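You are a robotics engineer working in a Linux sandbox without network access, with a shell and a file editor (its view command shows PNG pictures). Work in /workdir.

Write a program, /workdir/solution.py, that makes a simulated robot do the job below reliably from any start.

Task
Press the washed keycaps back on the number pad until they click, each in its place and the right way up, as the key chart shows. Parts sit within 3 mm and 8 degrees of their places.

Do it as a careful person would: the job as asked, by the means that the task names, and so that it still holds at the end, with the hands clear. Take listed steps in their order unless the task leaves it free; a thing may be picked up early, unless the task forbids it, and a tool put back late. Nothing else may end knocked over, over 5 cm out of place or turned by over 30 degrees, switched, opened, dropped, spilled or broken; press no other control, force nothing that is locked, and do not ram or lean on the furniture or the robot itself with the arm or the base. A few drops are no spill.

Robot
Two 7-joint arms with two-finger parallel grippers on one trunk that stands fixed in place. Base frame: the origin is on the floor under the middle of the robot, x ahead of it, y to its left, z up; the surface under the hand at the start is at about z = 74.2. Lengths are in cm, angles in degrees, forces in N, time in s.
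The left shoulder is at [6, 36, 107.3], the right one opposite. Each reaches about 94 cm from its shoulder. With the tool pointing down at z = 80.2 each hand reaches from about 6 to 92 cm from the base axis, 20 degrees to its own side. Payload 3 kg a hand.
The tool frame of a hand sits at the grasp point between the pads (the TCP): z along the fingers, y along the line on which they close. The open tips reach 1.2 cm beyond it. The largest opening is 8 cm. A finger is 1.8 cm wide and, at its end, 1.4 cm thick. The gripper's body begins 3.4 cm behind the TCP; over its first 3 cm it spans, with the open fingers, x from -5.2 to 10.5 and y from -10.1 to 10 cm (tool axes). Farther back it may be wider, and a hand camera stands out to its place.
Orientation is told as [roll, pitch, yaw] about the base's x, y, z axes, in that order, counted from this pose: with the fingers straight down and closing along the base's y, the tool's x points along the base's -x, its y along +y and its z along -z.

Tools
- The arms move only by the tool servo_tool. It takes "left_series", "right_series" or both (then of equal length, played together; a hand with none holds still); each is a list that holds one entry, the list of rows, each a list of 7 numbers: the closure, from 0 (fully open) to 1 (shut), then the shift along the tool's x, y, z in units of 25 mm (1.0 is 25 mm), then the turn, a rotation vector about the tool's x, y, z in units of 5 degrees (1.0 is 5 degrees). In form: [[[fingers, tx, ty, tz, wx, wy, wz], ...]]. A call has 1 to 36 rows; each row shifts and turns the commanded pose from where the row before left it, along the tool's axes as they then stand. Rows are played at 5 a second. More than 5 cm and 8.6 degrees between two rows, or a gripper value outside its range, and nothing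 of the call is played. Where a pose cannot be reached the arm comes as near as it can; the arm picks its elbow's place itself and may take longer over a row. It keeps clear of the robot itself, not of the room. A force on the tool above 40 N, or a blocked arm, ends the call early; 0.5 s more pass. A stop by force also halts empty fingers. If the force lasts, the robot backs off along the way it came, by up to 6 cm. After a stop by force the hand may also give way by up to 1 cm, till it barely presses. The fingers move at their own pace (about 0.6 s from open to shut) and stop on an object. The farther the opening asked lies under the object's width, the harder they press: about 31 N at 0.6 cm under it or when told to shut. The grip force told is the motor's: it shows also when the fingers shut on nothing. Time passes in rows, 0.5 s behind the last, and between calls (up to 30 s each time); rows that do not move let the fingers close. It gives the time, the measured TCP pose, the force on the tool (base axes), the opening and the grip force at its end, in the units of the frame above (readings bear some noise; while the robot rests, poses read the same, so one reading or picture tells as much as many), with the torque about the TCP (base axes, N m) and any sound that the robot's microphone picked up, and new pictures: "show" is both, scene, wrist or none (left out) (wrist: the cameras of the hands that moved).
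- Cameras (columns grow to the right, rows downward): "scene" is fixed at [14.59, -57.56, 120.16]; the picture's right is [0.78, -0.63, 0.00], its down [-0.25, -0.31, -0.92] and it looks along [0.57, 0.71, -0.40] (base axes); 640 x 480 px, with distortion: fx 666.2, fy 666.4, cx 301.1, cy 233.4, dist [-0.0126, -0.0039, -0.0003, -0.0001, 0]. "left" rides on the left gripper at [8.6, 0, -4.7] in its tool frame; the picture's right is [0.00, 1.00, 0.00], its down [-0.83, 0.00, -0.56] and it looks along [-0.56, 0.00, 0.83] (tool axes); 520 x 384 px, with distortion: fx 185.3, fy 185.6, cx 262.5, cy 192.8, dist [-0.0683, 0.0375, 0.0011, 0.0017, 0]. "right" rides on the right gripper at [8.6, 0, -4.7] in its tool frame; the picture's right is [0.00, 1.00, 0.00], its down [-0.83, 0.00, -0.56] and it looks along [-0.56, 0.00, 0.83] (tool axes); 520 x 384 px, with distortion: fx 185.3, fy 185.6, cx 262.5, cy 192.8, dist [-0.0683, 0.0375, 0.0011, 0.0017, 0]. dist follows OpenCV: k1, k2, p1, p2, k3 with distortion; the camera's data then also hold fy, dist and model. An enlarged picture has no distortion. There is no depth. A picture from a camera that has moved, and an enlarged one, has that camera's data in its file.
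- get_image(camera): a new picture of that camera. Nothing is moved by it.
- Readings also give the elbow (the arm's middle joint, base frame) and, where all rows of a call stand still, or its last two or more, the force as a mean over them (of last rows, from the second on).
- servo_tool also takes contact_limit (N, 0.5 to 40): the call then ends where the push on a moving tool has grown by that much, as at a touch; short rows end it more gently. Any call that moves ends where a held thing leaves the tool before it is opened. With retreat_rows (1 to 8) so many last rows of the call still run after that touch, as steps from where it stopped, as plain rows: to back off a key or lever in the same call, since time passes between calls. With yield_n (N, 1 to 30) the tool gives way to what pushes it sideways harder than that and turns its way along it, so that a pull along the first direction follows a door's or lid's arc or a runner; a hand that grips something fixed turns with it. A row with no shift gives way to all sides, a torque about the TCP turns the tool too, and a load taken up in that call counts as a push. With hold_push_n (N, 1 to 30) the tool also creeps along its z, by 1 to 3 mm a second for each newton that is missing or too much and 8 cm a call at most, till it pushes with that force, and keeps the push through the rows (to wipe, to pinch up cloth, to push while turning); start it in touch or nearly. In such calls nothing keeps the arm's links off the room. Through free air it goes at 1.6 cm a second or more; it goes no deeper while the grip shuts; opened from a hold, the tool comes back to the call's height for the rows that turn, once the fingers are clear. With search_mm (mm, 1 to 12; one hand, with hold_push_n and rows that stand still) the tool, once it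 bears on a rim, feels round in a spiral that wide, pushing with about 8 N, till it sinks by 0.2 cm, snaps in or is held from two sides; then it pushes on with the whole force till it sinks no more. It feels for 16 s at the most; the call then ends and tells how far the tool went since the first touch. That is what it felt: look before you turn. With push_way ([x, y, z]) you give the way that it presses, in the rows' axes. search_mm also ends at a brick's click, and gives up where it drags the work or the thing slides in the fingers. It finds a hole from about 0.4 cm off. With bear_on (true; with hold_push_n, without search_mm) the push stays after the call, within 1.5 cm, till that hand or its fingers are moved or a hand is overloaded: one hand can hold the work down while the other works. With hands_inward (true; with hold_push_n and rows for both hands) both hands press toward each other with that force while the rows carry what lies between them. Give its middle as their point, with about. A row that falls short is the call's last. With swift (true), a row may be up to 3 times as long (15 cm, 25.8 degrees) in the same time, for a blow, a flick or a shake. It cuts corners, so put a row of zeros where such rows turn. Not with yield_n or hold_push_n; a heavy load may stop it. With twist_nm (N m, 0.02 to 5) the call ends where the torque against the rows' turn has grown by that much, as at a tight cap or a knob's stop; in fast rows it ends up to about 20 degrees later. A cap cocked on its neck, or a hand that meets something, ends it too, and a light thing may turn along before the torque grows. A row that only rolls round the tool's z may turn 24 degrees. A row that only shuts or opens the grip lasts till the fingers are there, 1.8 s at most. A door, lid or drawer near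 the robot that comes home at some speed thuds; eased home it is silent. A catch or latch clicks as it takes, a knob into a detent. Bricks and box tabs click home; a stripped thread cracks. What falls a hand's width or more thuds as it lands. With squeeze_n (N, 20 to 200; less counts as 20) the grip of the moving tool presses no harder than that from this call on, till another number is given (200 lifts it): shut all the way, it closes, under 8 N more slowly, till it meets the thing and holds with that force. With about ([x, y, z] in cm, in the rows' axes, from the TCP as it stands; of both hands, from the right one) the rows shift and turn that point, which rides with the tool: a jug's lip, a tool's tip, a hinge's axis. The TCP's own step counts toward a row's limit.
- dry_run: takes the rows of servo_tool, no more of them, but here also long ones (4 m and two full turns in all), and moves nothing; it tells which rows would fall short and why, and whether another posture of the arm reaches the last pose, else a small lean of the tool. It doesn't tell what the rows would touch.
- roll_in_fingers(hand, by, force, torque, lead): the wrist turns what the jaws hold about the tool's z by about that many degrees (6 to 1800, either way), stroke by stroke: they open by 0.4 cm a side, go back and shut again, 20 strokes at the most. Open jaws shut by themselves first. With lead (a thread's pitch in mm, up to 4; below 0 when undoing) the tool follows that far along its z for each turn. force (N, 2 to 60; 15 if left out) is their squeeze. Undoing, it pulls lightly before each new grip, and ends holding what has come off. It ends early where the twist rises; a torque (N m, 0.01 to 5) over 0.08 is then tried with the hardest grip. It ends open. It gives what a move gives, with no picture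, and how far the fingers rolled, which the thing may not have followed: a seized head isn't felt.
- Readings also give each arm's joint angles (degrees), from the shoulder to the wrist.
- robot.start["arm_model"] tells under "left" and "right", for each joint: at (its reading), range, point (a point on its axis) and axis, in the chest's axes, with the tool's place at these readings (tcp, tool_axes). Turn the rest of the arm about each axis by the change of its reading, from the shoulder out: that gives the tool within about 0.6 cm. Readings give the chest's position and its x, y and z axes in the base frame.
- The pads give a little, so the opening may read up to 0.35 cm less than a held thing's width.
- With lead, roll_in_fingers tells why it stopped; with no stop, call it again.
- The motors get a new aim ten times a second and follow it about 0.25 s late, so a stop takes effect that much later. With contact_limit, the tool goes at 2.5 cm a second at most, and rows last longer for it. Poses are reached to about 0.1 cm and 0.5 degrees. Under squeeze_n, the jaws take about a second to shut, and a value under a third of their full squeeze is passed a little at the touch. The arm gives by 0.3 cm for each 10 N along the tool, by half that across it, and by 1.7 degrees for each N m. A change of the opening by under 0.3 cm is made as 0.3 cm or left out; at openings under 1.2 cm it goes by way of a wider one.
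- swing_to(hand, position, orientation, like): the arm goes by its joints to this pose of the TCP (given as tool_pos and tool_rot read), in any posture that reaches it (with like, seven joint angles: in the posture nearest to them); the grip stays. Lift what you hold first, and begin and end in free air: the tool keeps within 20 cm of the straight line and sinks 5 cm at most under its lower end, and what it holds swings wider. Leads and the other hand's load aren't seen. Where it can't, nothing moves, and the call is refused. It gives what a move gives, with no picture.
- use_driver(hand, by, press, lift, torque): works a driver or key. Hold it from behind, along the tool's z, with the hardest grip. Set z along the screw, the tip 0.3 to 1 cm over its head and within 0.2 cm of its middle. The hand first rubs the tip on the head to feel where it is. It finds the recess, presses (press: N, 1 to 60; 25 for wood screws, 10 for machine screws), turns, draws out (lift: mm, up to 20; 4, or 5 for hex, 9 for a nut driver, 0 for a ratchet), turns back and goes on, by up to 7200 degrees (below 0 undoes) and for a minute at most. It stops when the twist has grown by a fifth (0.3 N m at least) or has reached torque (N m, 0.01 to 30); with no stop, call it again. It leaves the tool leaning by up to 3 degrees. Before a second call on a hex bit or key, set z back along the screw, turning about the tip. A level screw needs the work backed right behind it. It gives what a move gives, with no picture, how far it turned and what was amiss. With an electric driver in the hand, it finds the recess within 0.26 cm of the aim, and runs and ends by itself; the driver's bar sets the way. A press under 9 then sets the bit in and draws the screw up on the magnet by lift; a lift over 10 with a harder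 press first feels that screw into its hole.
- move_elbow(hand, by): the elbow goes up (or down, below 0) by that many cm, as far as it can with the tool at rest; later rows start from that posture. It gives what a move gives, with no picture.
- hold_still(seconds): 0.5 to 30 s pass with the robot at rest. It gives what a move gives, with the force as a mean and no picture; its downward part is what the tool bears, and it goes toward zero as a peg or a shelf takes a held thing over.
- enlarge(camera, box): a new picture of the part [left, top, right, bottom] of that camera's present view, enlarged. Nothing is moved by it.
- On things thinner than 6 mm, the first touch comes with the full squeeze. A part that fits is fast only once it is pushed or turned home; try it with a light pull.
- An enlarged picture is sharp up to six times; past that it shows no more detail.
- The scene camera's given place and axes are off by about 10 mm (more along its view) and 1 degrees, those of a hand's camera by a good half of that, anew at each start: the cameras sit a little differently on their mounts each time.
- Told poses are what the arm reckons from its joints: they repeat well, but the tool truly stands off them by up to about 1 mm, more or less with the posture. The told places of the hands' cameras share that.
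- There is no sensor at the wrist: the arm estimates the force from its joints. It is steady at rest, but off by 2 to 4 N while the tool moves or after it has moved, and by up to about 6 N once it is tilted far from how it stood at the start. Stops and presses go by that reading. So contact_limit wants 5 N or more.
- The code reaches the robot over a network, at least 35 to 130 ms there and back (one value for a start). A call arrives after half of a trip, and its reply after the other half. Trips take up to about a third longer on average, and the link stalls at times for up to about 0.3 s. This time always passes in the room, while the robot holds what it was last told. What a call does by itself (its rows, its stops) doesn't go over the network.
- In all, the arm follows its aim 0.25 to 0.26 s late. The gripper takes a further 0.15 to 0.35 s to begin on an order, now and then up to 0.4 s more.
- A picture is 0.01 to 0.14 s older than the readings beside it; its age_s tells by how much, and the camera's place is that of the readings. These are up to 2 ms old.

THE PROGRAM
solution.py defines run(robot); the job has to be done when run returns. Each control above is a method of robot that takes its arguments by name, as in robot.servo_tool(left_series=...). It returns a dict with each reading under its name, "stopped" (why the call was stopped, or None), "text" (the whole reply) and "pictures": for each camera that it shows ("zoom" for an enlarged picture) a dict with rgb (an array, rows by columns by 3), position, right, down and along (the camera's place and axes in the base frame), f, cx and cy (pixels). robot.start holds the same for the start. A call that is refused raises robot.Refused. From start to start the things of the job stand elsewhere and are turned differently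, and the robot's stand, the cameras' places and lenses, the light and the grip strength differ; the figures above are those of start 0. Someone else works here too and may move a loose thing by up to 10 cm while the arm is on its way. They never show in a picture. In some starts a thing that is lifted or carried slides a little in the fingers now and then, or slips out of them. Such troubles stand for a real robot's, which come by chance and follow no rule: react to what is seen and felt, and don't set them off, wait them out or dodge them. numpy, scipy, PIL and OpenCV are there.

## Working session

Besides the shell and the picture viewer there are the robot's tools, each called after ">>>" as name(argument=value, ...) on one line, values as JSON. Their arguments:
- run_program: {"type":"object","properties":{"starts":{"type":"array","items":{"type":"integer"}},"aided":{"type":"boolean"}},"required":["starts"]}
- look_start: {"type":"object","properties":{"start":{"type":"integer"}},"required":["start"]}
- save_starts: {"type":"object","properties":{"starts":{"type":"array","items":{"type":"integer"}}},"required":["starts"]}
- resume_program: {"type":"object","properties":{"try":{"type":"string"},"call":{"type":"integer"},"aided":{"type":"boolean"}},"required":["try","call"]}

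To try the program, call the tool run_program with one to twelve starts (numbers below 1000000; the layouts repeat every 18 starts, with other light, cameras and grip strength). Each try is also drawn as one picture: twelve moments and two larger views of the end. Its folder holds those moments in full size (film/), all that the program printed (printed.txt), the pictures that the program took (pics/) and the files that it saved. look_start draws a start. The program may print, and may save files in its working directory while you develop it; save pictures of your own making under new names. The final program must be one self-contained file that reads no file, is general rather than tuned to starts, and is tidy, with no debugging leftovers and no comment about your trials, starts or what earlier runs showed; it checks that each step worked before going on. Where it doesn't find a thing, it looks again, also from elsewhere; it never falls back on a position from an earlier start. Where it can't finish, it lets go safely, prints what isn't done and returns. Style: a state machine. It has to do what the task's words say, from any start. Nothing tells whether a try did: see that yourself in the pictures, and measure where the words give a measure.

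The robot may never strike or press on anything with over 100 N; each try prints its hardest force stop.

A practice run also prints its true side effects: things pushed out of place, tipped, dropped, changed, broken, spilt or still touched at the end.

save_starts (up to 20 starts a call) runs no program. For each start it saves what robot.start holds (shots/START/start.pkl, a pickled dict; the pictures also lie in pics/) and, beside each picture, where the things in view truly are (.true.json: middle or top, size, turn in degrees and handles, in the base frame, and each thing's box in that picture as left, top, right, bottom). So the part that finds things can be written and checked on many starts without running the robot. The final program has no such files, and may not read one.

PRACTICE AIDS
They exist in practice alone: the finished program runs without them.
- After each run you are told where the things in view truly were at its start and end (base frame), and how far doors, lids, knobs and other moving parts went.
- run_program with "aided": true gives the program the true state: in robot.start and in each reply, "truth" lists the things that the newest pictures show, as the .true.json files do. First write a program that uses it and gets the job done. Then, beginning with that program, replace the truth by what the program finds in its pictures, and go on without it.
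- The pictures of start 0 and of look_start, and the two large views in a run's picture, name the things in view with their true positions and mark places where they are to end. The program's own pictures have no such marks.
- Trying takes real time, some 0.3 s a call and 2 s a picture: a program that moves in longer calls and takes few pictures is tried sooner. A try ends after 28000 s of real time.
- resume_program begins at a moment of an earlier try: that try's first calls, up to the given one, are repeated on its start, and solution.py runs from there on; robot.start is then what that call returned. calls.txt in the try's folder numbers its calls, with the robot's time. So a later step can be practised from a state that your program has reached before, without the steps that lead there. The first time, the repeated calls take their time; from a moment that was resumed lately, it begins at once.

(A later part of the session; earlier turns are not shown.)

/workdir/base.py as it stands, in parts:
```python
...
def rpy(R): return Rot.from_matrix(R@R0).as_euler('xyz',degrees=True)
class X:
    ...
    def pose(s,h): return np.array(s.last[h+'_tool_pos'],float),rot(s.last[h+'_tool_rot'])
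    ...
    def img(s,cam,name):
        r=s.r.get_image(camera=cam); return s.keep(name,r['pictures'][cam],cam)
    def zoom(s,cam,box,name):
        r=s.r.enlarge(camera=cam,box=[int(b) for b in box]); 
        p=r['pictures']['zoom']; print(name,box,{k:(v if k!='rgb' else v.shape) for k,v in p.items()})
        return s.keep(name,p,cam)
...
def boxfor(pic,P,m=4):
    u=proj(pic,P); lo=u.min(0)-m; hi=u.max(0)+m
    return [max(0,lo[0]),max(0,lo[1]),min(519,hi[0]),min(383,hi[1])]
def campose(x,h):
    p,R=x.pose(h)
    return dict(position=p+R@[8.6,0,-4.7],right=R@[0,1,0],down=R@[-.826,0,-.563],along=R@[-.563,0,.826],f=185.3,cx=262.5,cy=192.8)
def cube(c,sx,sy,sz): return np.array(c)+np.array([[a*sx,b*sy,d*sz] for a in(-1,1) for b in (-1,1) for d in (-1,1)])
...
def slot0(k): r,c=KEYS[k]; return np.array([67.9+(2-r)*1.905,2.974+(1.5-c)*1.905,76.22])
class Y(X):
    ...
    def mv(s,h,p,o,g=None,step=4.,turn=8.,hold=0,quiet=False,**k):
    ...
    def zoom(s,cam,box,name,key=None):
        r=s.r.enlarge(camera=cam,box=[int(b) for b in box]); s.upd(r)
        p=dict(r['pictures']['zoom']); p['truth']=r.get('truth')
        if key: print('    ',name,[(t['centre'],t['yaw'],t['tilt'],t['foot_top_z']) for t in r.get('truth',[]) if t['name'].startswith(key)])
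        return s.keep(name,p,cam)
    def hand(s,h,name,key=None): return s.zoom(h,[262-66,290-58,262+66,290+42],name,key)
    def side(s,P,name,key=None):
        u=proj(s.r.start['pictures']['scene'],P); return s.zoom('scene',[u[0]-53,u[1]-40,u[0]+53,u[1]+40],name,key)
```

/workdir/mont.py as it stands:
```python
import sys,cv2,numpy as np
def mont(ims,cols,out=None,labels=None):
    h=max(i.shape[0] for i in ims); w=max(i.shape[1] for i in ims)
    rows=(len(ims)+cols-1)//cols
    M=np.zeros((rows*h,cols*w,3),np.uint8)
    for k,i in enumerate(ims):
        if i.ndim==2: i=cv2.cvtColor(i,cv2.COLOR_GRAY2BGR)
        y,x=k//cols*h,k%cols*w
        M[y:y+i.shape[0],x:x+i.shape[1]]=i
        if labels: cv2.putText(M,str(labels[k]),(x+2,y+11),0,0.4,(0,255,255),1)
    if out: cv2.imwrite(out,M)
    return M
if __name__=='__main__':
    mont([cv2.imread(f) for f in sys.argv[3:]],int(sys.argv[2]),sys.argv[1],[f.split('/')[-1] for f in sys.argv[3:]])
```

>>> run_program(starts=[0], aided=true)

```text
start 0: the program ran to its end; ended at 165 s after 100 calls; force stops 0; side effects: none; picture: runs/006_start0/film.png
truly, at the start (base frame, cm): slash keycap middle [75.7, 13.2, 74.8], turned 42.0 degrees; star keycap middle [74.8, 22.4, 74.8], turned 14.0 degrees; minus keycap middle [66.6, 12.4, 74.8], turned -158.0 degrees; seven keycap middle [73.3, -10.2, 74.8], turned -113.0 degrees; eight keycap middle [90.6, 26.2, 74.8], turned 119.0 degrees; nine keycap middle [62.8, -15.3, 74.8], turned 60.0 degrees; plus keycap middle [65.6, 20.5, 74.8], turned -34.0 degrees; four keycap middle [68.5, 43.6, 74.8], turned 116.0 degrees; five keycap middle [57.2, 20.7, 74.8], turned -82.0 degrees; six keycap middle [68.6, -25.0, 74.8], turned 173.0 degrees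; one keycap middle [55.9, -0.9, 74.8], turned 83.0 degrees; two keycap middle [65.9, 28.7, 74.8], turned 137.0 degrees; three keycap middle [54.2, -20.3, 74.8], turned 1.0 degrees; enter keycap middle [60.3, -10.3, 74.8], turned -79.0 degrees; zero keycap middle [53.2, -14.0, 74.8], turned 166.0 degrees; point keycap middle [59.2, -5.2, 74.8], turned 82.0 degrees
truly, at the end (base frame, cm): slash keycap middle [75.7, 13.2, 74.8], turned 42.0 degrees; star keycap middle [74.8, 22.4, 74.8], turned 14.0 degrees; minus keycap middle [66.8, 12.2, 74.8], turned -158.0 degrees; seven keycap middle [73.3, -10.2, 74.8], turned -113.0 degrees; eight keycap middle [90.6, 26.2, 74.8], turned 119.0 degrees; nine keycap middle [62.8, -15.3, 74.8], turned 60.0 degrees; plus keycap middle [65.6, 20.5, 74.8], turned -34.0 degrees; four keycap middle [68.5, 43.6, 74.8], turned 116.0 degrees; five keycap middle [57.2, 20.7, 74.8], turned -82.0 degrees; six keycap middle [68.6, -25.0, 74.8], turned 173.0 degrees; one keycap middle [55.9, -0.9, 74.8], turned 83.0 degrees; two keycap middle [65.9, 28.7, 74.8], turned 137.0 degrees; three keycap middle [54.2, -20.3, 74.8], turned 1.0 degrees; enter keycap middle [60.3, -10.3, 74.8], turned -79.0 degrees; zero keycap middle [53.2, -14.0, 74.8], turned 166.0 degrees; point keycap middle [59.2, -5.2, 74.8], turned 82.0 degrees
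66.8, 12.3, 74.8] -158.0 0
mv [66.8 12.3 76. ] [ 0.  0. 22.] -> 114.1 [66.8, 12.35, 75.97] [-0.2, -0.1, 21.9] F [-1.0, -0.4, 1.6] open 2.81 0.1 stop None
mv [66.8 12.3 76. ] [ 0.  0. 22.] -> 115.5 [66.85, 12.3, 76.06] [-0.2, -0.1, 21.9] F [-1.7, 0.1, 3.2] open 1.68 18.9 stop None
mv [66.8 12.3 76. ] [ 0.  0. 22.] -> 117.1 [66.85, 12.3, 76.06] [-0.2, -0.1, 21.9] F [-1.6, -0.1, 3.3] open 1.68 18.5 stop None
mv [66.8 12.3 76.8] [ 0.  0. 22.] -> 118.4 [66.84, 12.31, 76.77] [-0.2, -0.1, 21.9] F [-0.9, -0.2, -0.5] open 1.68 18.9 stop None
     g6a [([66.8, 12.3, 75.6], -158.0, 3, [74.9, 76.2])]
hold -> 125.1 [66.84, 12.31, 76.77] [-0.2, -0.1, 21.9] F [-1.1, -0.1, -0.3] open 1.68 18.6 stop None
     g6b [([66.8, 12.3, 75.6], -158.0, 3, [74.9, 76.2])]
===== 76.2 1.35 200 [66.8, 12.3, 74.8] -158.0 0
mv [66.8 12.3 76.2] [ 0.  0. 22.] -> 131.9 [66.85, 12.28, 76.2] [-0.2, -0.1, 21.9] F [-1.1, 0.4, 0.8] open 2.77 0.0 stop None
mv [66.8 12.3 76.2] [ 0.  0. 22.] -> 133.4 [67.0, 12.3, 76.68] [-0.2, -0.4, 22.0] F [-13.4, 11.8, 44.0] open 1.22 16.4 stop None
mv [66.8 12.3 76.2] [ 0.  0. 22.] -> 134.5 [67.04, 12.3, 76.7] [-0.1, -0.3, 22.0] F [-0.7, -0.4, 1.0] open 1.4 0.1 stop stopped in row 1 (left hand): the held thing left the tool; the commanded pose is now the measured one
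    TEXT ['stopped in row 1 (left hand): the held thing left the tool; the commanded pose is now the measured one']
mv [66.8 12.3 77. ] [ 0.  0. 22.] -> 135.5 [66.75, 12.35, 76.95] [-0.1, -0.3, 22.0] F [0.1, -0.5, 0.3] open 1.4 0.0 stop None
     g7a [([66.8, 12.2, 74.8], -158.0, 0, [74.2, 75.4])]
hold -> 142.3 [66.76, 12.35, 76.95] [-0.1, -0.3, 22.0] F [0.0, -0.4, 0.4] open 1.4 0.1 stop None
     g7b [([66.8, 12.2, 74.8], -158.0, 0, [74.2, 75.4])]
===== 75.6 0 200 [66.8, 12.2, 74.8] -158.0 0
mv [66.8 12.2 75.6] [ 0.  0. 22.] -> 150.0 [66.78, 12.23, 75.58] [-0.1, 0.0, 21.9] F [-1.4, 0.3, 0.0] open 2.81 0.1 stop None
mv [66.8 12.2 75.6] [ 0.  0. 22.] -> 151.3 [66.78, 12.23, 75.59] [-0.1, 0.0, 21.9] F [-1.6, 0.2, 0.1] open 1.74 30.8 stop None
mv [66.8 12.2 75.6] [ 0.  0. 22.] -> 152.9 [66.78, 12.23, 75.59] [-0.1, 0.0, 21.9] F [-1.5, 0.3, 0.1] open 1.74 30.9 stop None
mv [66.8 12.2 76.4] [ 0.  0. 22.] -> 154.1 [66.78, 12.24, 76.38] [-0.1, -0.1, 21.9] F [-1.5, -0.1, 0.3] open 1.74 30.9 stop None
     g8a [([66.8, 12.2, 75.6], -158.0, 0, [75.0, 76.3])]
hold -> 160.8 [66.78, 12.24, 76.36] [-0.1, 0.0, 21.9] F [-1.5, -0.1, 0.4] open 1.74 30.9 stop None
     g8b [([66.8, 12.2, 75.6], -158.0, 0, [75.0, 76.3])]
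```

```bash
cd /workdir; R=$(ls -d runs/* | tail -1); cut -c1-200 $R/printed.txt | sed 's/^mv[^>]*>//; s/stop None//'; cd $R;  python3 ../../mont.py ../../v/m.png 3 g?a.png
```

```text
 1.4 [44.99, -39.99, 105.02] [0.1, -0.2, 0.1] F [2.1, 1.7, 1.0] open 8.0 0.1 
===== 75.45 0 20 [66.6, 12.4, 74.8] -158.0 0
 5.8 [66.58, 12.39, 75.43] [0.0, 0.0, 22.0] F [-0.2, 0.9, -0.1] open 2.76 0.0 
 7.2 [66.59, 12.39, 75.44] [0.0, 0.0, 22.0] F [-0.2, 0.9, 0.0] open 1.76 18.0 
 8.8 [66.59, 12.39, 75.44] [0.0, 0.0, 22.0] F [-0.2, 0.8, 0.0] open 1.76 18.7 
 10.1 [66.59, 12.36, 76.25] [0.0, 0.0, 22.0] F [-0.5, 0.7, 0.3] open 1.76 18.2 
     g0a [([66.6, 12.4, 75.7], -158.0, 0, [75.0, 76.3])]
hold -> 16.8 [66.59, 12.36, 76.24] [0.0, 0.0, 22.0] F [-0.5, 0.5, 0.3] open 1.76 17.5 
     g0b [([66.6, 12.4, 75.6], -158.0, 0, [75.0, 76.3])]
===== 75.6 0 20 [66.6, 12.4, 74.8] -158.0 0
 23.9 [66.57, 12.38, 75.59] [0.1, 0.0, 22.0] F [-0.5, 0.7, 1.3] open 2.76 0.1 
 25.3 [66.57, 12.38, 75.6] [0.1, 0.0, 22.0] F [-0.5, 0.7, 1.3] open 1.76 19.0 
 26.9 [66.57, 12.38, 75.59] [0.1, 0.0, 22.0] F [-0.3, 0.8, 1.5] open 1.76 18.4 
 28.1 [66.57, 12.38, 76.37] [0.0, 0.0, 22.0] F [-1.2, 0.4, 0.3] open 1.76 18.4 
     g1a [([66.6, 12.4, 75.6], -158.0, 0, [75.0, 76.3])]
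hold -> 34.9 [66.57, 12.38, 76.36] [0.0, 0.0, 22.0] F [-1.2, 0.4, 0.2] open 1.76 17.9 
     g1b [([66.6, 12.4, 75.6], -158.0, 0, [75.0, 76.2])]
===== 75.75 0 20 [66.6, 12.4, 74.8] -158.0 0
 42.1 [66.61, 12.39, 75.77] [0.1, 0.0, 22.0] F [-0.5, -0.2, 0.9] open 2.76 0.0 
 43.5 [66.61, 12.39, 75.78] [0.0, 0.0, 22.0] F [-0.6, -0.2, 0.7] open 1.76 18.0 
 45.1 [66.61, 12.39, 75.78] [0.1, 0.0, 22.0] F [-0.6, -0.2, 0.7] open 1.76 17.7 
 46.4 [66.62, 12.4, 76.53] [0.0, 0.0, 22.0] F [-1.7, 0.1, 0.0] open 1.76 18.4 
     g2a [([66.6, 12.4, 75.6], -158.0, 0, [75.0, 76.2])]
hold -> 53.1 [66.62, 12.4, 76.53] [0.0, 0.0, 22.0] F [-1.6, 0.2, 0.0] open 1.76 18.4 
     g2b [([66.6, 12.4, 75.6], -158.0, 0, [75.0, 76.2])]
===== 75.75 1.55 200 [66.6, 12.4, 74.8] -158.0 0
 60.0 [66.58, 12.4, 75.74] [0.1, 0.0, 22.0] F [-2.0, 0.6, 1.2] open 2.76 0.0 
 61.4 [66.58, 12.4, 75.75] [0.0, 0.0, 22.0] F [-2.0, 0.5, 1.1] open 1.76 18.8 
 63.0 [66.58, 12.4, 75.75] [0.0, 0.0, 22.0] F [-1.9, 0.3, 1.1] open 1.76 19.0 
 64.2 [66.6, 12.44, 76.54] [0.0, 0.0, 22.0] F [-0.9, 0.4, -0.8] open 1.76 19.1 
     g3a [([66.6, 12.4, 75.7], -158.0, 1, [75.0, 76.3])]
hold -> 71.0 [66.6, 12.44, 76.53] [0.0, 0.0, 22.0] F [-0.9, 0.2, -0.7] open 1.76 19.0 
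     g3b [([66.6, 12.4, 75.7], -158.0, 1, [75.0, 76.3])]
===== 75.9 1.5 200 [66.6, 12.4, 74.8] -158.0 0
 77.8 [66.6, 12.41, 75.9] [0.1, 0.0, 22.0] F [0.1, 0.6, 0.3] open 2.76 0.1 
 79.2 [66.6, 12.4, 75.91] [0.0, 0.0, 22.0] F [0.2, 0.5, 0.3] open 1.76 18.1 
 80.8 [66.6, 12.4, 75.91] [0.0, 0.0, 22.0] F [0.1, 0.5, 0.3] open 1.76 18.8 
 81.6 [66.59, 12.38, 76.69] [0.1, 0.0, 22.0] F [0.0, -0.7, 0.4] open 1.15 0.0 stop stopped in row 3 (left hand): the held thing left the tool; the commanded pose is
    TEXT ['stopped in row 3 (left hand): the held thing left the tool; the commanded pose is now the measured one']
     g4a [([66.6, 12.4, 74.8], -158.0, 0, [74.2, 75.4])]
hold -> 88.4 [66.59, 12.4, 76.69] [0.1, 0.0, 22.0] F [0.2, -0.2, 0.3] open 1.45 0.0 
     g4b [([66.6, 12.4, 74.8], -158.0, 0, [74.2, 75.4])]
===== 76.0 1.5 200 [66.7, 12.4, 74.8] -158.0 0
 96.1 [66.68, 12.41, 75.98] [0.0, -0.1, 22.0] F [-0.3, 0.2, 0.4] open 2.79 0.2 
 97.5 [66.72, 12.41, 76.12] [0.0, -0.1, 22.1] F [-1.5, 0.9, 3.4] open 1.66 17.7 
 99.1 [66.72, 12.41, 76.12] [0.0, -0.1, 22.1] F [-1.5, 1.0, 3.5] open 1.66 17.3 
 100.0 [66.6, 12.41, 76.69] [0.1, -0.1, 22.1] F [-0.2, 0.0, 0.5] open 0.97 0.0 stop stopped in row 3 (left hand): the held thing left the tool; the commanded pose i
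    TEXT ['stopped in row 3 (left hand): the held thing left the tool; the commanded pose is now the measured one']
     g5a [([66.7, 12.3, 74.8], -158.0, 0, [74.2, 75.4])]
hold -> 106.7 [66.6, 12.41, 76.7] [0.0, -0.1, 22.1] F [0.4, -0.4, 0.6] open 1.5 0.1 
     g5b [([66.7, 12.3, 74.8], -158.0, 0, [74.2, 75.4])]
===== 76.0 1.4 200 [66.8, 12.3, 74.8] -158.0 0
 114.1 [66.8, 12.35, 75.97] [-0.2, -0.1, 21.9] F [-1.0, -0.4, 1.6] open 2.81 0.1 
 115.5 [66.85, 12.3, 76.06] [-0.2, -0.1, 21.9] F [-1.7, 0.1, 3.2] open 1.68 18.9 
 117.1 [66.85, 12.3, 76.06] [-0.2, -0.1, 21.9] F [-1.6, -0.1, 3.3] open 1.68 18.5 
 118.4 [66.84, 12.31, 76.77] [-0.2, -0.1, 21.9] F [-0.9, -0.2, -0.5] open 1.68 18.9 
     g6a [([66.8, 12.3, 75.6], -158.0, 3, [74.9, 76.2])]
hold -> 125.1 [66.84, 12.31, 76.77] [-0.2, -0.1, 21.9] F [-1.1, -0.1, -0.3] open 1.68 18.6 
     g6b [([66.8, 12.3, 75.6], -158.0, 3, [74.9, 76.2])]
===== 76.2 1.35 200 [66.8, 12.3, 74.8] -158.0 0
 131.9 [66.85, 12.28, 76.2] [-0.2, -0.1, 21.9] F [-1.1, 0.4, 0.8] open 2.77 0.0 
 133.4 [67.0, 12.3, 76.68] [-0.2, -0.4, 22.0] F [-13.4, 11.8, 44.0] open 1.22 16.4 
 134.5 [67.04, 12.3, 76.7] [-0.1, -0.3, 22.0] F [-0.7, -0.4, 1.0] open 1.4 0.1 stop stopped in row 1 (left hand): the held thing left the tool; the commanded pose i
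    TEXT ['stopped in row 1 (left hand): the held thing left the tool; the commanded pose is now the measured one']
 135.5 [66.75, 12.35, 76.95] [-0.1, -0.3, 22.0] F [0.1, -0.5, 0.3] open 1.4 0.0 
     g7a [([66.8, 12.2, 74.8], -158.0, 0, [74.2, 75.4])]
hold -> 142.3 [66.76, 12.35, 76.95] [-0.1, -0.3, 22.0] F [0.0, -0.4, 0.4] open 1.4 0.1 
     g7b [([66.8, 12.2, 74.8], -158.0, 0, [74.2, 75.4])]
===== 75.6 0 200 [66.8, 12.2, 74.8] -158.0 0
 150.0 [66.78, 12.23, 75.58] [-0.1, 0.0, 21.9] F [-1.4, 0.3, 0.0] open 2.81 0.1 
 151.3 [66.78, 12.23, 75.59] [-0.1, 0.0, 21.9] F [-1.6, 0.2, 0.1] open 1.74 30.8 
 152.9 [66.78, 12.23, 75.59] [-0.1, 0.0, 21.9] F [-1.5, 0.3, 0.1] open 1.74 30.9 
 154.1 [66.78, 12.24, 76.38] [-0.1, -0.1, 21.9] F [-1.5, -0.1, 0.3] open 1.74 30.9 
     g8a [([66.8, 12.2, 75.6], -158.0, 0, [75.0, 76.3])]
hold -> 160.8 [66.78, 12.24, 76.36] [-0.1, 0.0, 21.9] F [-1.5, -0.1, 0.4] open 1.74 30.9 
     g8b [([66.8, 12.2, 75.6], -158.0, 0, [75.0, 76.3])]
```

```bash
cd /workdir; cat >> base.py <<'E'
def pick(x,h,key,kq,zt=75.7):
    t=x.T[key]; psi=(t['yaw']-90+kq+180)%360-180; c=np.array(t['centre'])
    x.mv(h,[c[0],c[1],82],[0,0,psi],g=.62,quiet=True)
    x.mv(h,[c[0],c[1],zt],[0,0,psi],step=1.5,hold=1,quiet=True)
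    x.mv(h,[c[0],c[1],zt],[0,0,psi],g=1,hold=2); p=x.pose(h)[0]; off=c-p
    x.mv(h,[c[0],c[1],81],[0,0,psi],step=1.5,quiet=True)
    return p[2]-74.2
E
cat > show.sh <<'E'
R=$(ls -d runs/* | tail -1); cut -c1-200 $R/printed.txt | sed 's/^mv \[[^]]* \([0-9.]*\) *\][^>]*>/\1/; s/stop None//'
E
cat base.py > solution.py; cat >> solution.py <<'E'
def run(robot):
    x=Y(robot); h='left'
    x.mv('right',[45,-40,105],[0,0,0])
    for key,kq in (('minus',-90),):
        dz0=pick(x,h,key,kq)
        s=slot0(key); z0=s[2]+dz0
        x.mv(h,[s[0],s[1],80],[0,0,kq],hold=2); x.hand(h,key+'3',key)
        for i,dz in enumerate([.8,.5,.4,.3,.2,.1,0,-.1,-.2,-.3,-.4,-.5,-.6,-.8,-1,-1.2,-1.4]):
            x.mv(h,[s[0],s[1],z0+dz],[0,0,kq],step=.5,hold=3); x.side(s,f'{key}_s{i:02d}',key)
        x.mv(h,[s[0],s[1],z0],[0,0,kq],step=.5,hold=3)
        x.mv(h,x.cmd[h][0],[0,0,kq],g=.7,hold=4)
        x.mv(h,[s[0],s[1],82],[0,0,kq],step=1); x.side(s,f'{key}_s99',key)
E
```

```text
(no output)
```

>>> run_program(starts=[0], aided=true)

```text
start 0: the program ran to its end; ended at 45 s after 45 calls; force stops 0; side effects: none; picture: runs/007_start0/film.png
truly, at the start (base frame, cm): slash keycap middle [75.7, 13.2, 74.8], turned 42.0 degrees; star keycap middle [74.8, 22.4, 74.8], turned 14.0 degrees; minus keycap middle [66.6, 12.4, 74.8], turned -158.0 degrees; seven keycap middle [73.3, -10.2, 74.8], turned -113.0 degrees; eight keycap middle [90.6, 26.2, 74.8], turned 119.0 degrees; nine keycap middle [62.8, -15.3, 74.8], turned 60.0 degrees; plus keycap middle [65.6, 20.5, 74.8], turned -34.0 degrees; four keycap middle [68.5, 43.6, 74.8], turned 116.0 degrees; five keycap middle [57.2, 20.7, 74.8], turned -82.0 degrees; six keycap middle [68.6, -25.0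, 74.8], turned 173.0 degrees; one keycap middle [55.9, -0.9, 74.8], turned 83.0 degrees; two keycap middle [65.9, 28.7, 74.8], turned 137.0 degrees; three keycap middle [54.2, -20.3, 74.8], turned 1.0 degrees; enter keycap middle [60.3, -10.3, 74.8], turned -79.0 degrees; zero keycap middle [53.2, -14.0, 74.8], turned 166.0 degrees; point keycap middle [59.2, -5.2, 74.8], turned 82.0 degrees
truly, at the end (base frame, cm): slash keycap middle [75.7, 13.2, 74.8], turned 42.0 degrees; star keycap middle [74.8, 22.4, 74.8], turned 14.0 degrees; minus keycap middle [71.6, 0.1, 76.8], turned 89.0 degrees; seven keycap middle [73.3, -10.2, 74.8], turned -113.0 degrees; eight keycap middle [90.6, 26.2, 74.8], turned 119.0 degrees; nine keycap middle [62.8, -15.3, 74.8], turned 60.0 degrees; plus keycap middle [65.6, 20.5, 74.8], turned -34.0 degrees; four keycap middle [68.5, 43.6, 74.8], turned 116.0 degrees; five keycap middle [57.2, 20.7, 74.8], turned -82.0 degrees; six keycap middle [68.6, -25.0, 74.8], turned 173.0 degrees; one keycap middle [55.9, -0.9, 74.8], turned 83.0 degrees; two keycap middle [65.9, 28.7, 74.8], turned 137.0 degrees; three keycap middle [54.2, -20.3, 74.8], turned 1.0 degrees; enter keycap middle [60.3, -10.3, 74.8], turned -79.0 degrees; zero keycap middle [53.2, -14.0, 74.8], turned 166.0 degrees; point keycap middle [59.2, -5.2, 74.8], turned 82.0 degrees
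[0.0, 0.1, -90.2] F [-1.0, -1.3, 1.7] open 1.74 30.9 stop None
     minus_s06 [([71.7, 0.1, 76.9], 90.0, 1, [76.3, 77.6])]
mv [71.71  0.12 77.61] [  0   0 -90] -> 25.0 [71.72, 0.14, 77.65] [0.0, 0.1, -90.2] F [-0.9, -0.9, 1.6] open 1.74 31.2 stop None
     minus_s07 [([71.7, 0.1, 76.8], 90.0, 1, [76.2, 77.5])]
mv [71.71  0.12 77.51] [  0   0 -90] -> 26.6 [71.7, 0.14, 77.56] [0.1, 0.1, -90.2] F [-0.8, -1.0, 2.0] open 1.74 31.2 stop None
     minus_s08 [([71.7, 0.1, 76.7], 90.0, 1, [76.1, 77.4])]
mv [71.71  0.12 77.41] [  0   0 -90] -> 28.1 [71.71, 0.12, 77.46] [0.1, 0.1, -90.2] F [-0.5, -0.7, 1.9] open 1.74 31.4 stop None
    TEXT ['heard: click']
     minus_s09 [([71.7, 0.1, 76.6], 90.0, 1, [76.0, 77.3])]
mv [71.71  0.12 77.31] [  0   0 -90] -> 29.7 [71.7, 0.14, 77.38] [0.1, 0.0, -90.2] F [-0.5, -0.5, 3.5] open 1.74 30.8 stop None
     minus_s10 [([71.7, 0.1, 76.6], 90.0, 1, [75.9, 77.2])]
mv [71.71  0.12 77.21] [  0   0 -90] -> 31.3 [71.7, 0.14, 77.37] [0.1, 0.0, -90.2] F [-1.4, 0.1, 5.8] open 1.74 31.0 stop None
     minus_s11 [([71.7, 0.1, 76.6], 90.0, 1, [75.9, 77.2])]
mv [71.71  0.12 77.11] [  0   0 -90] -> 32.8 [71.7, 0.14, 77.36] [0.1, 0.0, -90.2] F [-2.4, 0.8, 7.4] open 1.74 30.7 stop None
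     minus_s12 [([71.7, 0.1, 76.5], 90.0, 1, [75.9, 77.2])]
mv [71.71  0.12 76.91] [  0   0 -90] -> 34.4 [71.7, 0.14, 77.36] [0.1, 0.0, -90.2] F [-3.4, 1.3, 9.5] open 1.74 31.0 stop None
     minus_s13 [([71.7, 0.1, 76.5], 90.0, 1, [75.9, 77.2])]
mv [71.71  0.12 76.71] [  0   0 -90] -> 35.9 [71.7, 0.14, 77.35] [0.1, 0.0, -90.2] F [-5.0, 2.3, 12.9] open 1.74 31.2 stop None
     minus_s14 [([71.7, 0.1, 76.5], 90.0, 1, [75.9, 77.2])]
mv [71.71  0.12 76.51] [  0   0 -90] -> 37.5 [71.68, 0.18, 77.27] [0.1, 0.1, -90.2] F [-6.8, 2.8, 15.2] open 1.74 31.7 stop None
    TEXT ['heard: snap']
     minus_s15 [([71.7, 0.1, 76.4], 90.0, 0, [75.8, 77.1])]
mv [71.71  0.12 76.31] [  0   0 -90] -> 39.1 [71.68, 0.18, 77.26] [0.1, 0.1, -90.2] F [-7.7, 3.2, 18.4] open 1.74 31.3 stop None
     minus_s16 [([71.7, 0.1, 76.4], 90.0, 0, [75.8, 77.1])]
mv [71.71  0.12 77.71] [  0   0 -90] -> 41.0 [71.69, 0.15, 77.62] [0.0, 0.1, -90.2] F [-0.9, -2.6, -2.6] open 1.74 30.8 stop None
mv [71.71  0.12 77.71] [  0   0 -90] -> 42.9 [71.66, 0.14, 77.69] [0.0, 0.1, -90.2] F [-1.5, -1.2, 0.3] open 2.44 0.1 stop None
mv [71.71  0.12 82.  ] [  0   0 -90] -> 44.5 [71.72, 0.13, 82.02] [0.0, 0.1, -90.2] F [-0.1, 0.4, 0.3] open 2.44 0.1 stop None
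     minus_s99 [([71.6, 0.1, 76.8], 89.0, 0, [76.2, 77.4])]
```

```bash
cd /workdir; sh show.sh; cd $(ls -d runs/* | tail -1);  python3 ../../mont.py ../../v/m.png 3 minus3.png minus_s0[148].png minus_s16.png minus_s99.png
```

```text
105 1.4 [44.99, -39.99, 105.02] [0.1, -0.2, 0.1] F [2.1, 1.7, 1.0] open 8.0 0.1 
75.7 6.8 [66.56, 12.37, 75.69] [0.2, 0.0, 21.9] F [0.0, 0.5, 0.0] open 1.74 31.3 
 12.2 [71.72, 0.11, 80.02] [0.0, 0.1, -89.7] F [-1.2, -0.2, -0.2] open 1.74 31.1 
     minus3 [([71.7, 0.1, 79.2], 90.0, 1, [78.6, 79.8])]
78.51 14.2 [71.69, 0.12, 78.49] [0.0, 0.1, -90.2] F [-0.9, 0.0, 1.6] open 1.74 30.9 
     minus_s00 [([71.7, 0.1, 77.7], 90.0, 1, [77.0, 78.3])]
78.21 15.7 [71.73, 0.1, 78.21] [0.0, 0.1, -90.2] F [-1.3, -1.2, 1.6] open 1.74 30.5 
     minus_s01 [([71.7, 0.1, 77.4], 90.0, 1, [76.7, 78.0])]
78.11 17.3 [71.73, 0.11, 78.12] [0.0, 0.1, -90.2] F [-1.5, -1.1, 1.5] open 1.74 31.6 
     minus_s02 [([71.7, 0.1, 77.3], 90.0, 1, [76.7, 77.9])]
78.01 18.8 [71.72, 0.1, 78.03] [0.0, 0.1, -90.2] F [-1.3, -1.5, 1.9] open 1.74 31.2 
     minus_s03 [([71.7, 0.1, 77.2], 90.0, 1, [76.6, 77.8])]
77.91 20.4 [71.73, 0.13, 77.91] [0.0, 0.1, -90.2] F [-1.6, -1.7, 1.5] open 1.74 31.0 
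     minus_s04 [([71.7, 0.1, 77.1], 90.0, 1, [76.5, 77.7])]
77.81 21.9 [71.69, 0.15, 77.84] [0.0, 0.1, -90.2] F [-1.5, -1.0, 1.3] open 1.74 31.5 
     minus_s05 [([71.7, 0.1, 77.0], 90.0, 1, [76.4, 77.7])]
77.71 23.5 [71.71, 0.12, 77.75] [0.0, 0.1, -90.2] F [-1.0, -1.3, 1.7] open 1.74 30.9 
     minus_s06 [([71.7, 0.1, 76.9], 90.0, 1, [76.3, 77.6])]
77.61 25.0 [71.72, 0.14, 77.65] [0.0, 0.1, -90.2] F [-0.9, -0.9, 1.6] open 1.74 31.2 
     minus_s07 [([71.7, 0.1, 76.8], 90.0, 1, [76.2, 77.5])]
77.51 26.6 [71.7, 0.14, 77.56] [0.1, 0.1, -90.2] F [-0.8, -1.0, 2.0] open 1.74 31.2 
     minus_s08 [([71.7, 0.1, 76.7], 90.0, 1, [76.1, 77.4])]
77.41 28.1 [71.71, 0.12, 77.46] [0.1, 0.1, -90.2] F [-0.5, -0.7, 1.9] open 1.74 31.4 
    TEXT ['heard: click']
     minus_s09 [([71.7, 0.1, 76.6], 90.0, 1, [76.0, 77.3])]
77.31 29.7 [71.7, 0.14, 77.38] [0.1, 0.0, -90.2] F [-0.5, -0.5, 3.5] open 1.74 30.8 
     minus_s10 [([71.7, 0.1, 76.6], 90.0, 1, [75.9, 77.2])]
77.21 31.3 [71.7, 0.14, 77.37] [0.1, 0.0, -90.2] F [-1.4, 0.1, 5.8] open 1.74 31.0 
     minus_s11 [([71.7, 0.1, 76.6], 90.0, 1, [75.9, 77.2])]
77.11 32.8 [71.7, 0.14, 77.36] [0.1, 0.0, -90.2] F [-2.4, 0.8, 7.4] open 1.74 30.7 
     minus_s12 [([71.7, 0.1, 76.5], 90.0, 1, [75.9, 77.2])]
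76.91 34.4 [71.7, 0.14, 77.36] [0.1, 0.0, -90.2] F [-3.4, 1.3, 9.5] open 1.74 31.0 
     minus_s13 [([71.7, 0.1, 76.5], 90.0, 1, [75.9, 77.2])]
76.71 35.9 [71.7, 0.14, 77.35] [0.1, 0.0, -90.2] F [-5.0, 2.3, 12.9] open 1.74 31.2 
     minus_s14 [([71.7, 0.1, 76.5], 90.0, 1, [75.9, 77.2])]
76.51 37.5 [71.68, 0.18, 77.27] [0.1, 0.1, -90.2] F [-6.8, 2.8, 15.2] open 1.74 31.7 
    TEXT ['heard: snap']
     minus_s15 [([71.7, 0.1, 76.4], 90.0, 0, [75.8, 77.1])]
76.31 39.1 [71.68, 0.18, 77.26] [0.1, 0.1, -90.2] F [-7.7, 3.2, 18.4] open 1.74 31.3 
     minus_s16 [([71.7, 0.1, 76.4], 90.0, 0, [75.8, 77.1])]
77.71 41.0 [71.69, 0.15, 77.62] [0.0, 0.1, -90.2] F [-0.9, -2.6, -2.6] open 1.74 30.8 
77.71 42.9 [71.66, 0.14, 77.69] [0.0, 0.1, -90.2] F [-1.5, -1.2, 0.3] open 2.44 0.1 
 44.5 [71.72, 0.13, 82.02] [0.0, 0.1, -90.2] F [-0.1, 0.4, 0.3] open 2.44 0.1 
     minus_s99 [([71.6, 0.1, 76.8], 89.0, 0, [76.2, 77.4])]
```

View /workdir/v/m.png

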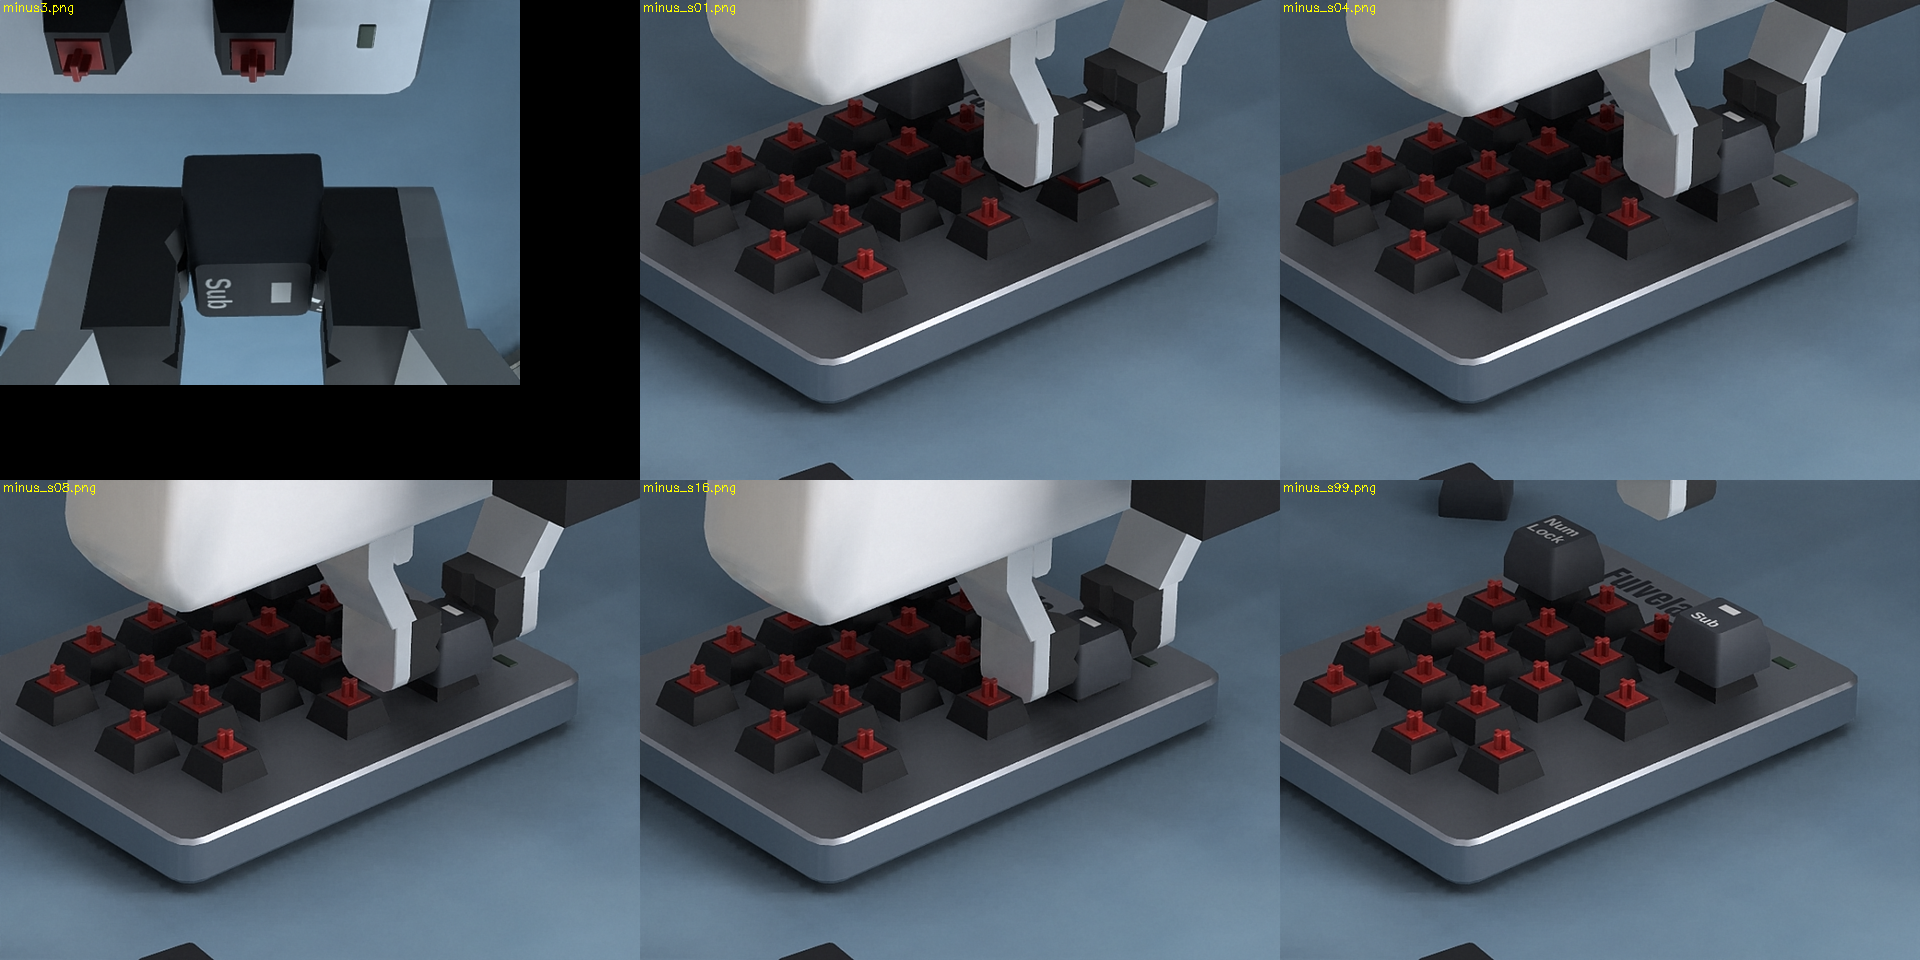

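```bash
cd /workdir; python3 -c "
import cv2,numpy as np
a,b=[cv2.imread(f'runs/007_start0/minus_s{k}.png',0)[300:440,60:420].astype(np.float32) for k in ('00','99')]
print(cv2.phaseCorrelate(a,b))"
cat base.py > solution.py; cat >> solution.py <<'E'
def run(robot):
    x=Y(robot); h='left'
    x.mv('right',[45,-40,105],[0,0,0])
    key,kq='minus',-90
    dz0=pick(x,h,key,kq); s=slot0(key)
    for i,(dz,dx,dy,da) in enumerate([(.5,0,0,0),(.9,0,0,0),(.5,.1,0,0),(.9,0,.1,0),(.5,0,-.15,4),(.9,.15,0,4),(.5,.2,0,0),(.9,0,.2,0),(.5,.15,.15,8),(.5,-.25,0,0),(.5,0,-.3,0),(.5,.4,0,0)]):
        print('=====',dz,dx,dy,da)
        p=s+[dx,dy,dz0+dz]
        x.mv(h,p+[0,0,1],[0,0,kq+da],quiet=True)
        x.mv(h,p,[0,0,kq+da],step=.5,hold=2); x.side(s,f'd{i:02d}a',key)
        x.mv(h,p,[0,0,kq+da],g=.7,hold=4,quiet=True)
        x.side(s,f'd{i:02d}b',key)
        t=x.T[key]
        if t['tilt']>25: break
        p=np.array(t['centre'])+[0,0,.85]; a=t['yaw']-90+kq
        x.mv(h,p,[0,0,a],step=.5,hold=1,quiet=True)
        x.mv(h,p,[0,0,a],g=1,hold=2,quiet=True); dz0=x.pose(h)[0][2]-(t['centre'][2]-.6)
        x.mv(h,p+[0,0,1.5],[0,0,a],step=.5,quiet=True)
E
```

```text
((-0.3296336006191325, 0.3348525700207432), 0.5843056129084693)
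```

>>> run_program(starts=[0], aided=true)

```text
start 0: the program ran to its end; ended at 49 s after 42 calls; force stops 0; side effects: none; picture: runs/008_start0/film.png
truly, at the start (base frame, cm): slash keycap middle [75.7, 13.2, 74.8], turned 42.0 degrees; star keycap middle [74.8, 22.4, 74.8], turned 14.0 degrees; minus keycap middle [66.6, 12.4, 74.8], turned -158.0 degrees; seven keycap middle [73.3, -10.2, 74.8], turned -113.0 degrees; eight keycap middle [90.6, 26.2, 74.8], turned 119.0 degrees; nine keycap middle [62.8, -15.3, 74.8], turned 60.0 degrees; plus keycap middle [65.6, 20.5, 74.8], turned -34.0 degrees; four keycap middle [68.5, 43.6, 74.8], turned 116.0 degrees; five keycap middle [57.2, 20.7, 74.8], turned -82.0 degrees; six keycap middle [68.6, -25.0, 74.8], turned 173.0 degrees; one keycap middle [55.9, -0.9, 74.8], turned 83.0 degrees; two keycap middle [65.9, 28.7, 74.8], turned 137.0 degrees; three keycap middle [54.2, -20.3, 74.8], turned 1.0 degrees; enter keycap middle [60.3, -10.3, 74.8], turned -79.0 degrees; zero keycap middle [53.2, -14.0, 74.8], turned 166.0 degrees; point keycap middle [59.2, -5.2, 74.8], turned 82.0 degrees
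truly, at the end (base frame, cm): slash keycap middle [75.7, 13.2, 74.8], turned 42.0 degrees; star keycap middle [74.8, 22.4, 74.8], turned 14.0 degrees; minus keycap middle [71.6, -2.8, 74.8], turned -84.0 degrees; seven keycap middle [73.3, -10.2, 74.8], turned -113.0 degrees; eight keycap middle [90.6, 26.2, 74.8], turned 119.0 degrees; nine keycap middle [62.8, -15.3, 74.8], turned 60.0 degrees; plus keycap middle [65.6, 20.5, 74.8], turned -34.0 degrees; four keycap middle [68.5, 43.6, 74.8], turned 116.0 degrees; five keycap middle [57.2, 20.7, 74.8], turned -82.0 degrees; six keycap middle [68.6, -25.0, 74.8], turned 173.0 degrees; one keycap middle [55.9, -0.9, 74.8], turned 83.0 degrees; two keycap middle [65.9, 28.7, 74.8], turned 137.0 degrees; three keycap middle [54.2, -20.3, 74.8], turned 1.0 degrees; enter keycap middle [60.3, -10.3, 74.8], turned -79.0 degrees; zero keycap middle [53.2, -14.0, 74.8], turned 166.0 degrees; point keycap middle [59.2, -5.2, 74.8], turned 82.0 degrees
mv [ 45 -40 105] [0 0 0] -> 1.4 [44.94, -39.93, 104.95] [0.1, -0.2, 0.1] F [2.4, 1.5, 1.0] open 8.0 0.1 stop None
mv [66.6 12.4 75.7] [ 0.  0. 22.] -> 6.8 [66.6, 12.4, 75.72] [0.2, 0.0, 21.9] F [-0.1, 0.6, -0.3] open 1.74 31.2 stop None
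===== 0.5 0 0 0
mv [71.71  0.12 78.24] [  0   0 -90] -> 13.3 [71.75, 0.12, 78.2] [0.0, 0.1, -90.1] F [-0.2, 0.2, 0.6] open 1.74 30.4 stop None
     d00a [([71.7, 0.1, 77.4], 90.0, 1, [76.7, 78.0])]
     d00b [([71.7, 0.1, 76.9], 90.0, 0, [76.3, 77.5])]
===== 0.9 0 0 0
mv [71.71  0.12 78.48] [  0   0 -90] -> 21.5 [71.68, 0.11, 78.43] [0.1, 0.1, -90.1] F [-0.5, 0.2, 1.3] open 1.74 31.0 stop None
     d01a [([71.7, 0.1, 77.7], 90.0, 0, [77.0, 78.3])]
     d01b [([71.7, 0.1, 76.9], 90.0, 0, [76.3, 77.5])]
===== 0.5 0.1 0 0
mv [71.81  0.12 78.11] [  0   0 -90] -> 30.1 [71.77, 0.09, 78.06] [0.1, 0.1, -90.1] F [-1.4, -0.4, 0.5] open 1.74 30.9 stop None
     d02a [([71.8, 0.1, 77.3], 90.0, 0, [76.7, 77.9])]
     d02b [([71.7, 0.1, 76.9], 87.0, 0, [76.3, 77.5])]
===== 0.9 0 0.1 0
mv [71.71  0.22 78.46] [  0   0 -90] -> 38.3 [71.7, 0.21, 78.39] [0.1, 0.1, -90.0] F [-0.7, -1.0, 0.9] open 1.74 31.3 stop None
     d03a [([71.7, 0.2, 77.7], 90.0, 0, [77.0, 78.3])]
     d03b [([71.7, 0.5, 77.1], 90.0, 14, [76.2, 77.9])]
===== 0.5 0 -0.15 4
mv [ 7.171e+01 -3.000e-02  7.809e+01] [  0   0 -86] -> 46.8 [71.68, -0.05, 78.06] [0.1, 0.1, -86.3] F [-1.4, 0.7, -0.1] open 1.74 31.0 stop None
     d04a [([71.7, 0.0, 77.3], 94.0, 14, [76.4, 78.1])]
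     d04b [([71.6, -2.8, 74.8], -84.0, 180, [74.2, 75.5])]
```

```bash
cd /workdir; sh show.sh
```

```text
105 1.4 [44.94, -39.93, 104.95] [0.1, -0.2, 0.1] F [2.4, 1.5, 1.0] open 8.0 0.1 
75.7 6.8 [66.6, 12.4, 75.72] [0.2, 0.0, 21.9] F [-0.1, 0.6, -0.3] open 1.74 31.2 
===== 0.5 0 0 0
78.24 13.3 [71.75, 0.12, 78.2] [0.0, 0.1, -90.1] F [-0.2, 0.2, 0.6] open 1.74 30.4 
     d00a [([71.7, 0.1, 77.4], 90.0, 1, [76.7, 78.0])]
     d00b [([71.7, 0.1, 76.9], 90.0, 0, [76.3, 77.5])]
===== 0.9 0 0 0
78.48 21.5 [71.68, 0.11, 78.43] [0.1, 0.1, -90.1] F [-0.5, 0.2, 1.3] open 1.74 31.0 
     d01a [([71.7, 0.1, 77.7], 90.0, 0, [77.0, 78.3])]
     d01b [([71.7, 0.1, 76.9], 90.0, 0, [76.3, 77.5])]
===== 0.5 0.1 0 0
78.11 30.1 [71.77, 0.09, 78.06] [0.1, 0.1, -90.1] F [-1.4, -0.4, 0.5] open 1.74 30.9 
     d02a [([71.8, 0.1, 77.3], 90.0, 0, [76.7, 77.9])]
     d02b [([71.7, 0.1, 76.9], 87.0, 0, [76.3, 77.5])]
===== 0.9 0 0.1 0
78.46 38.3 [71.7, 0.21, 78.39] [0.1, 0.1, -90.0] F [-0.7, -1.0, 0.9] open 1.74 31.3 
     d03a [([71.7, 0.2, 77.7], 90.0, 0, [77.0, 78.3])]
     d03b [([71.7, 0.5, 77.1], 90.0, 14, [76.2, 77.9])]
===== 0.5 0 -0.15 4
mv [ 7.171e+01 -3.000e-02  7.809e+01] [  0   0 -86] -> 46.8 [71.68, -0.05, 78.06] [0.1, 0.1, -86.3] F [-1.4, 0.7, -0.1] open 1.74 31.0 
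     d04a [([71.7, 0.0, 77.3], 94.0, 14, [76.4, 78.1])]
     d04b [([71.6, -2.8, 74.8], -84.0, 180, [74.2, 75.5])]
```

```bash
cd /workdir; cat base.py > solution.py; cat >> solution.py <<'E'
def run(robot):
    x=Y(robot); C=np.array([67.9,2.97,76.])
    x.mv('left',[50,30,100],[0,0,0],quiet=True)
    x.mv('right',[55,-10,100],[0,0,0],quiet=True); x.img('right','chartR0'); 
    x.zoom('right',[160,190,420,383],'chartR1')
    for h,other,sg in (('right','left',-1),('left','right',1)):
        x.mv(other,[45,-40*sg,105],[0,0,0],quiet=True)
        x.mv(h,[62,2.2,90],[0,0,0],quiet=True)
        for k,(yaw,d,z,pitch) in enumerate([(0,3,83,0),(0,-2,85,0),(0,5,80.5,0),(80,0,84,0),(80,3,81,0),(-80,0,84,0),(-80,3,81,0),(0,-2,84,20),(0,3,83,-15)]):
            a=np.radians(yaw)
            x.mv(h,[C[0]-d*np.cos(a),C[1]-d*np.sin(a),z],[0,pitch,yaw],hold=2,quiet=True)
            x.zoom(h,boxfor(campose(x,h),cube(C,6.5,5,1)),f'pad_{h}_{k}')
        x.mv(h,[62,2.2,86],[0,0,0],quiet=True)
        for key,t in x.T.items():
            c=np.array(t['centre'])
            if (c[1]>5)!=(h=='left'): continue
            yaws=[0,-80*sg,60*sg]
            if key in('eight',): yaws=[0,-40,40]
            if key in('seven',): yaws=[0,-60,-100]
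            if key in('slash',): yaws=[0,60,80]
            for k,(yaw,d,z) in enumerate([(yaws[0],-3,80),(yaws[0],0,77.5),(yaws[1],0,80),(yaws[1],-6,80),(yaws[2],-6,80),(yaws[2],0,78)]):
                a=np.radians(yaw)
                if key=='eight': d=max(d,0)
                if key=='seven': d=max(d,-3)
                p=np.array([c[0]-d*np.cos(a),c[1]-d*np.sin(a),z])
                if np.linalg.norm(p[:2]-C[:2])<12: p[2]=max(z,79.8)
                if k==0: x.mv(h,[*x.cmd[h][0][:2],82],rpy(x.cmd[h][1]),quiet=True); x.mv(h,[*p[:2],82],[0,0,yaw],quiet=True)
                x.mv(h,p,[0,0,yaw],hold=2,quiet=True,g=0)
                cp=campose(x,h)
                if h=='left': cp['position']=cp['position']+.05*cp['right']-.9*cp['down']+.47*cp['along']
                s=1.4 if max(t['size'])<2 else 2.2
                b=boxfor(cp,cube(c,s,s,.6),4 if h=='left' else 14); x.zoom(h,b,f'cap_{key}_{k}')
        x.mv(h,[*x.cmd[h][0][:2],84],rpy(x.cmd[h][1]),quiet=True)
    h='left'
    x.mv(h,[62,12,84],[0,0,0],g=1); x.mv(h,[62,12,77],[0,0,0]); x.hand(h,'fingers')
    x.mv(h,[62,12,75],[0,0,0],step=.1,contact_limit=5)
    x.mv(h,[62,12,76],[0,0,0]); x.mv(h,[66,12,76],[0,0,0])
    print('push pad'); x.side(C,'push0')
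    x.mv(h,[66,8.4,76],[0,0,0],step=.2,contact_limit=15); x.side(C,'push1')
    x.mv(h,[66,12,76],[0,0,0]); x.mv(h,[66,12,86],[0,0,0])
E
python3 - <<'E'
import pickle,numpy as np
p=pickle.load(open('/workdir/shots/0/start.pkl','rb'))['pictures']['scene']
for u in [(437,232),(530,329)]:
    d=p['along']+p['right']*(u[0]-p['cx'])/p['f']+p['down']*(u[1]-p['cy'])/p['f']; print(p['position']+d*(74.2-p['position'][2])/d[2])
E
```

```text
[98.95322188  9.79924459 74.2       ]
[ 84.06311904 -18.52428694  74.2       ]
```

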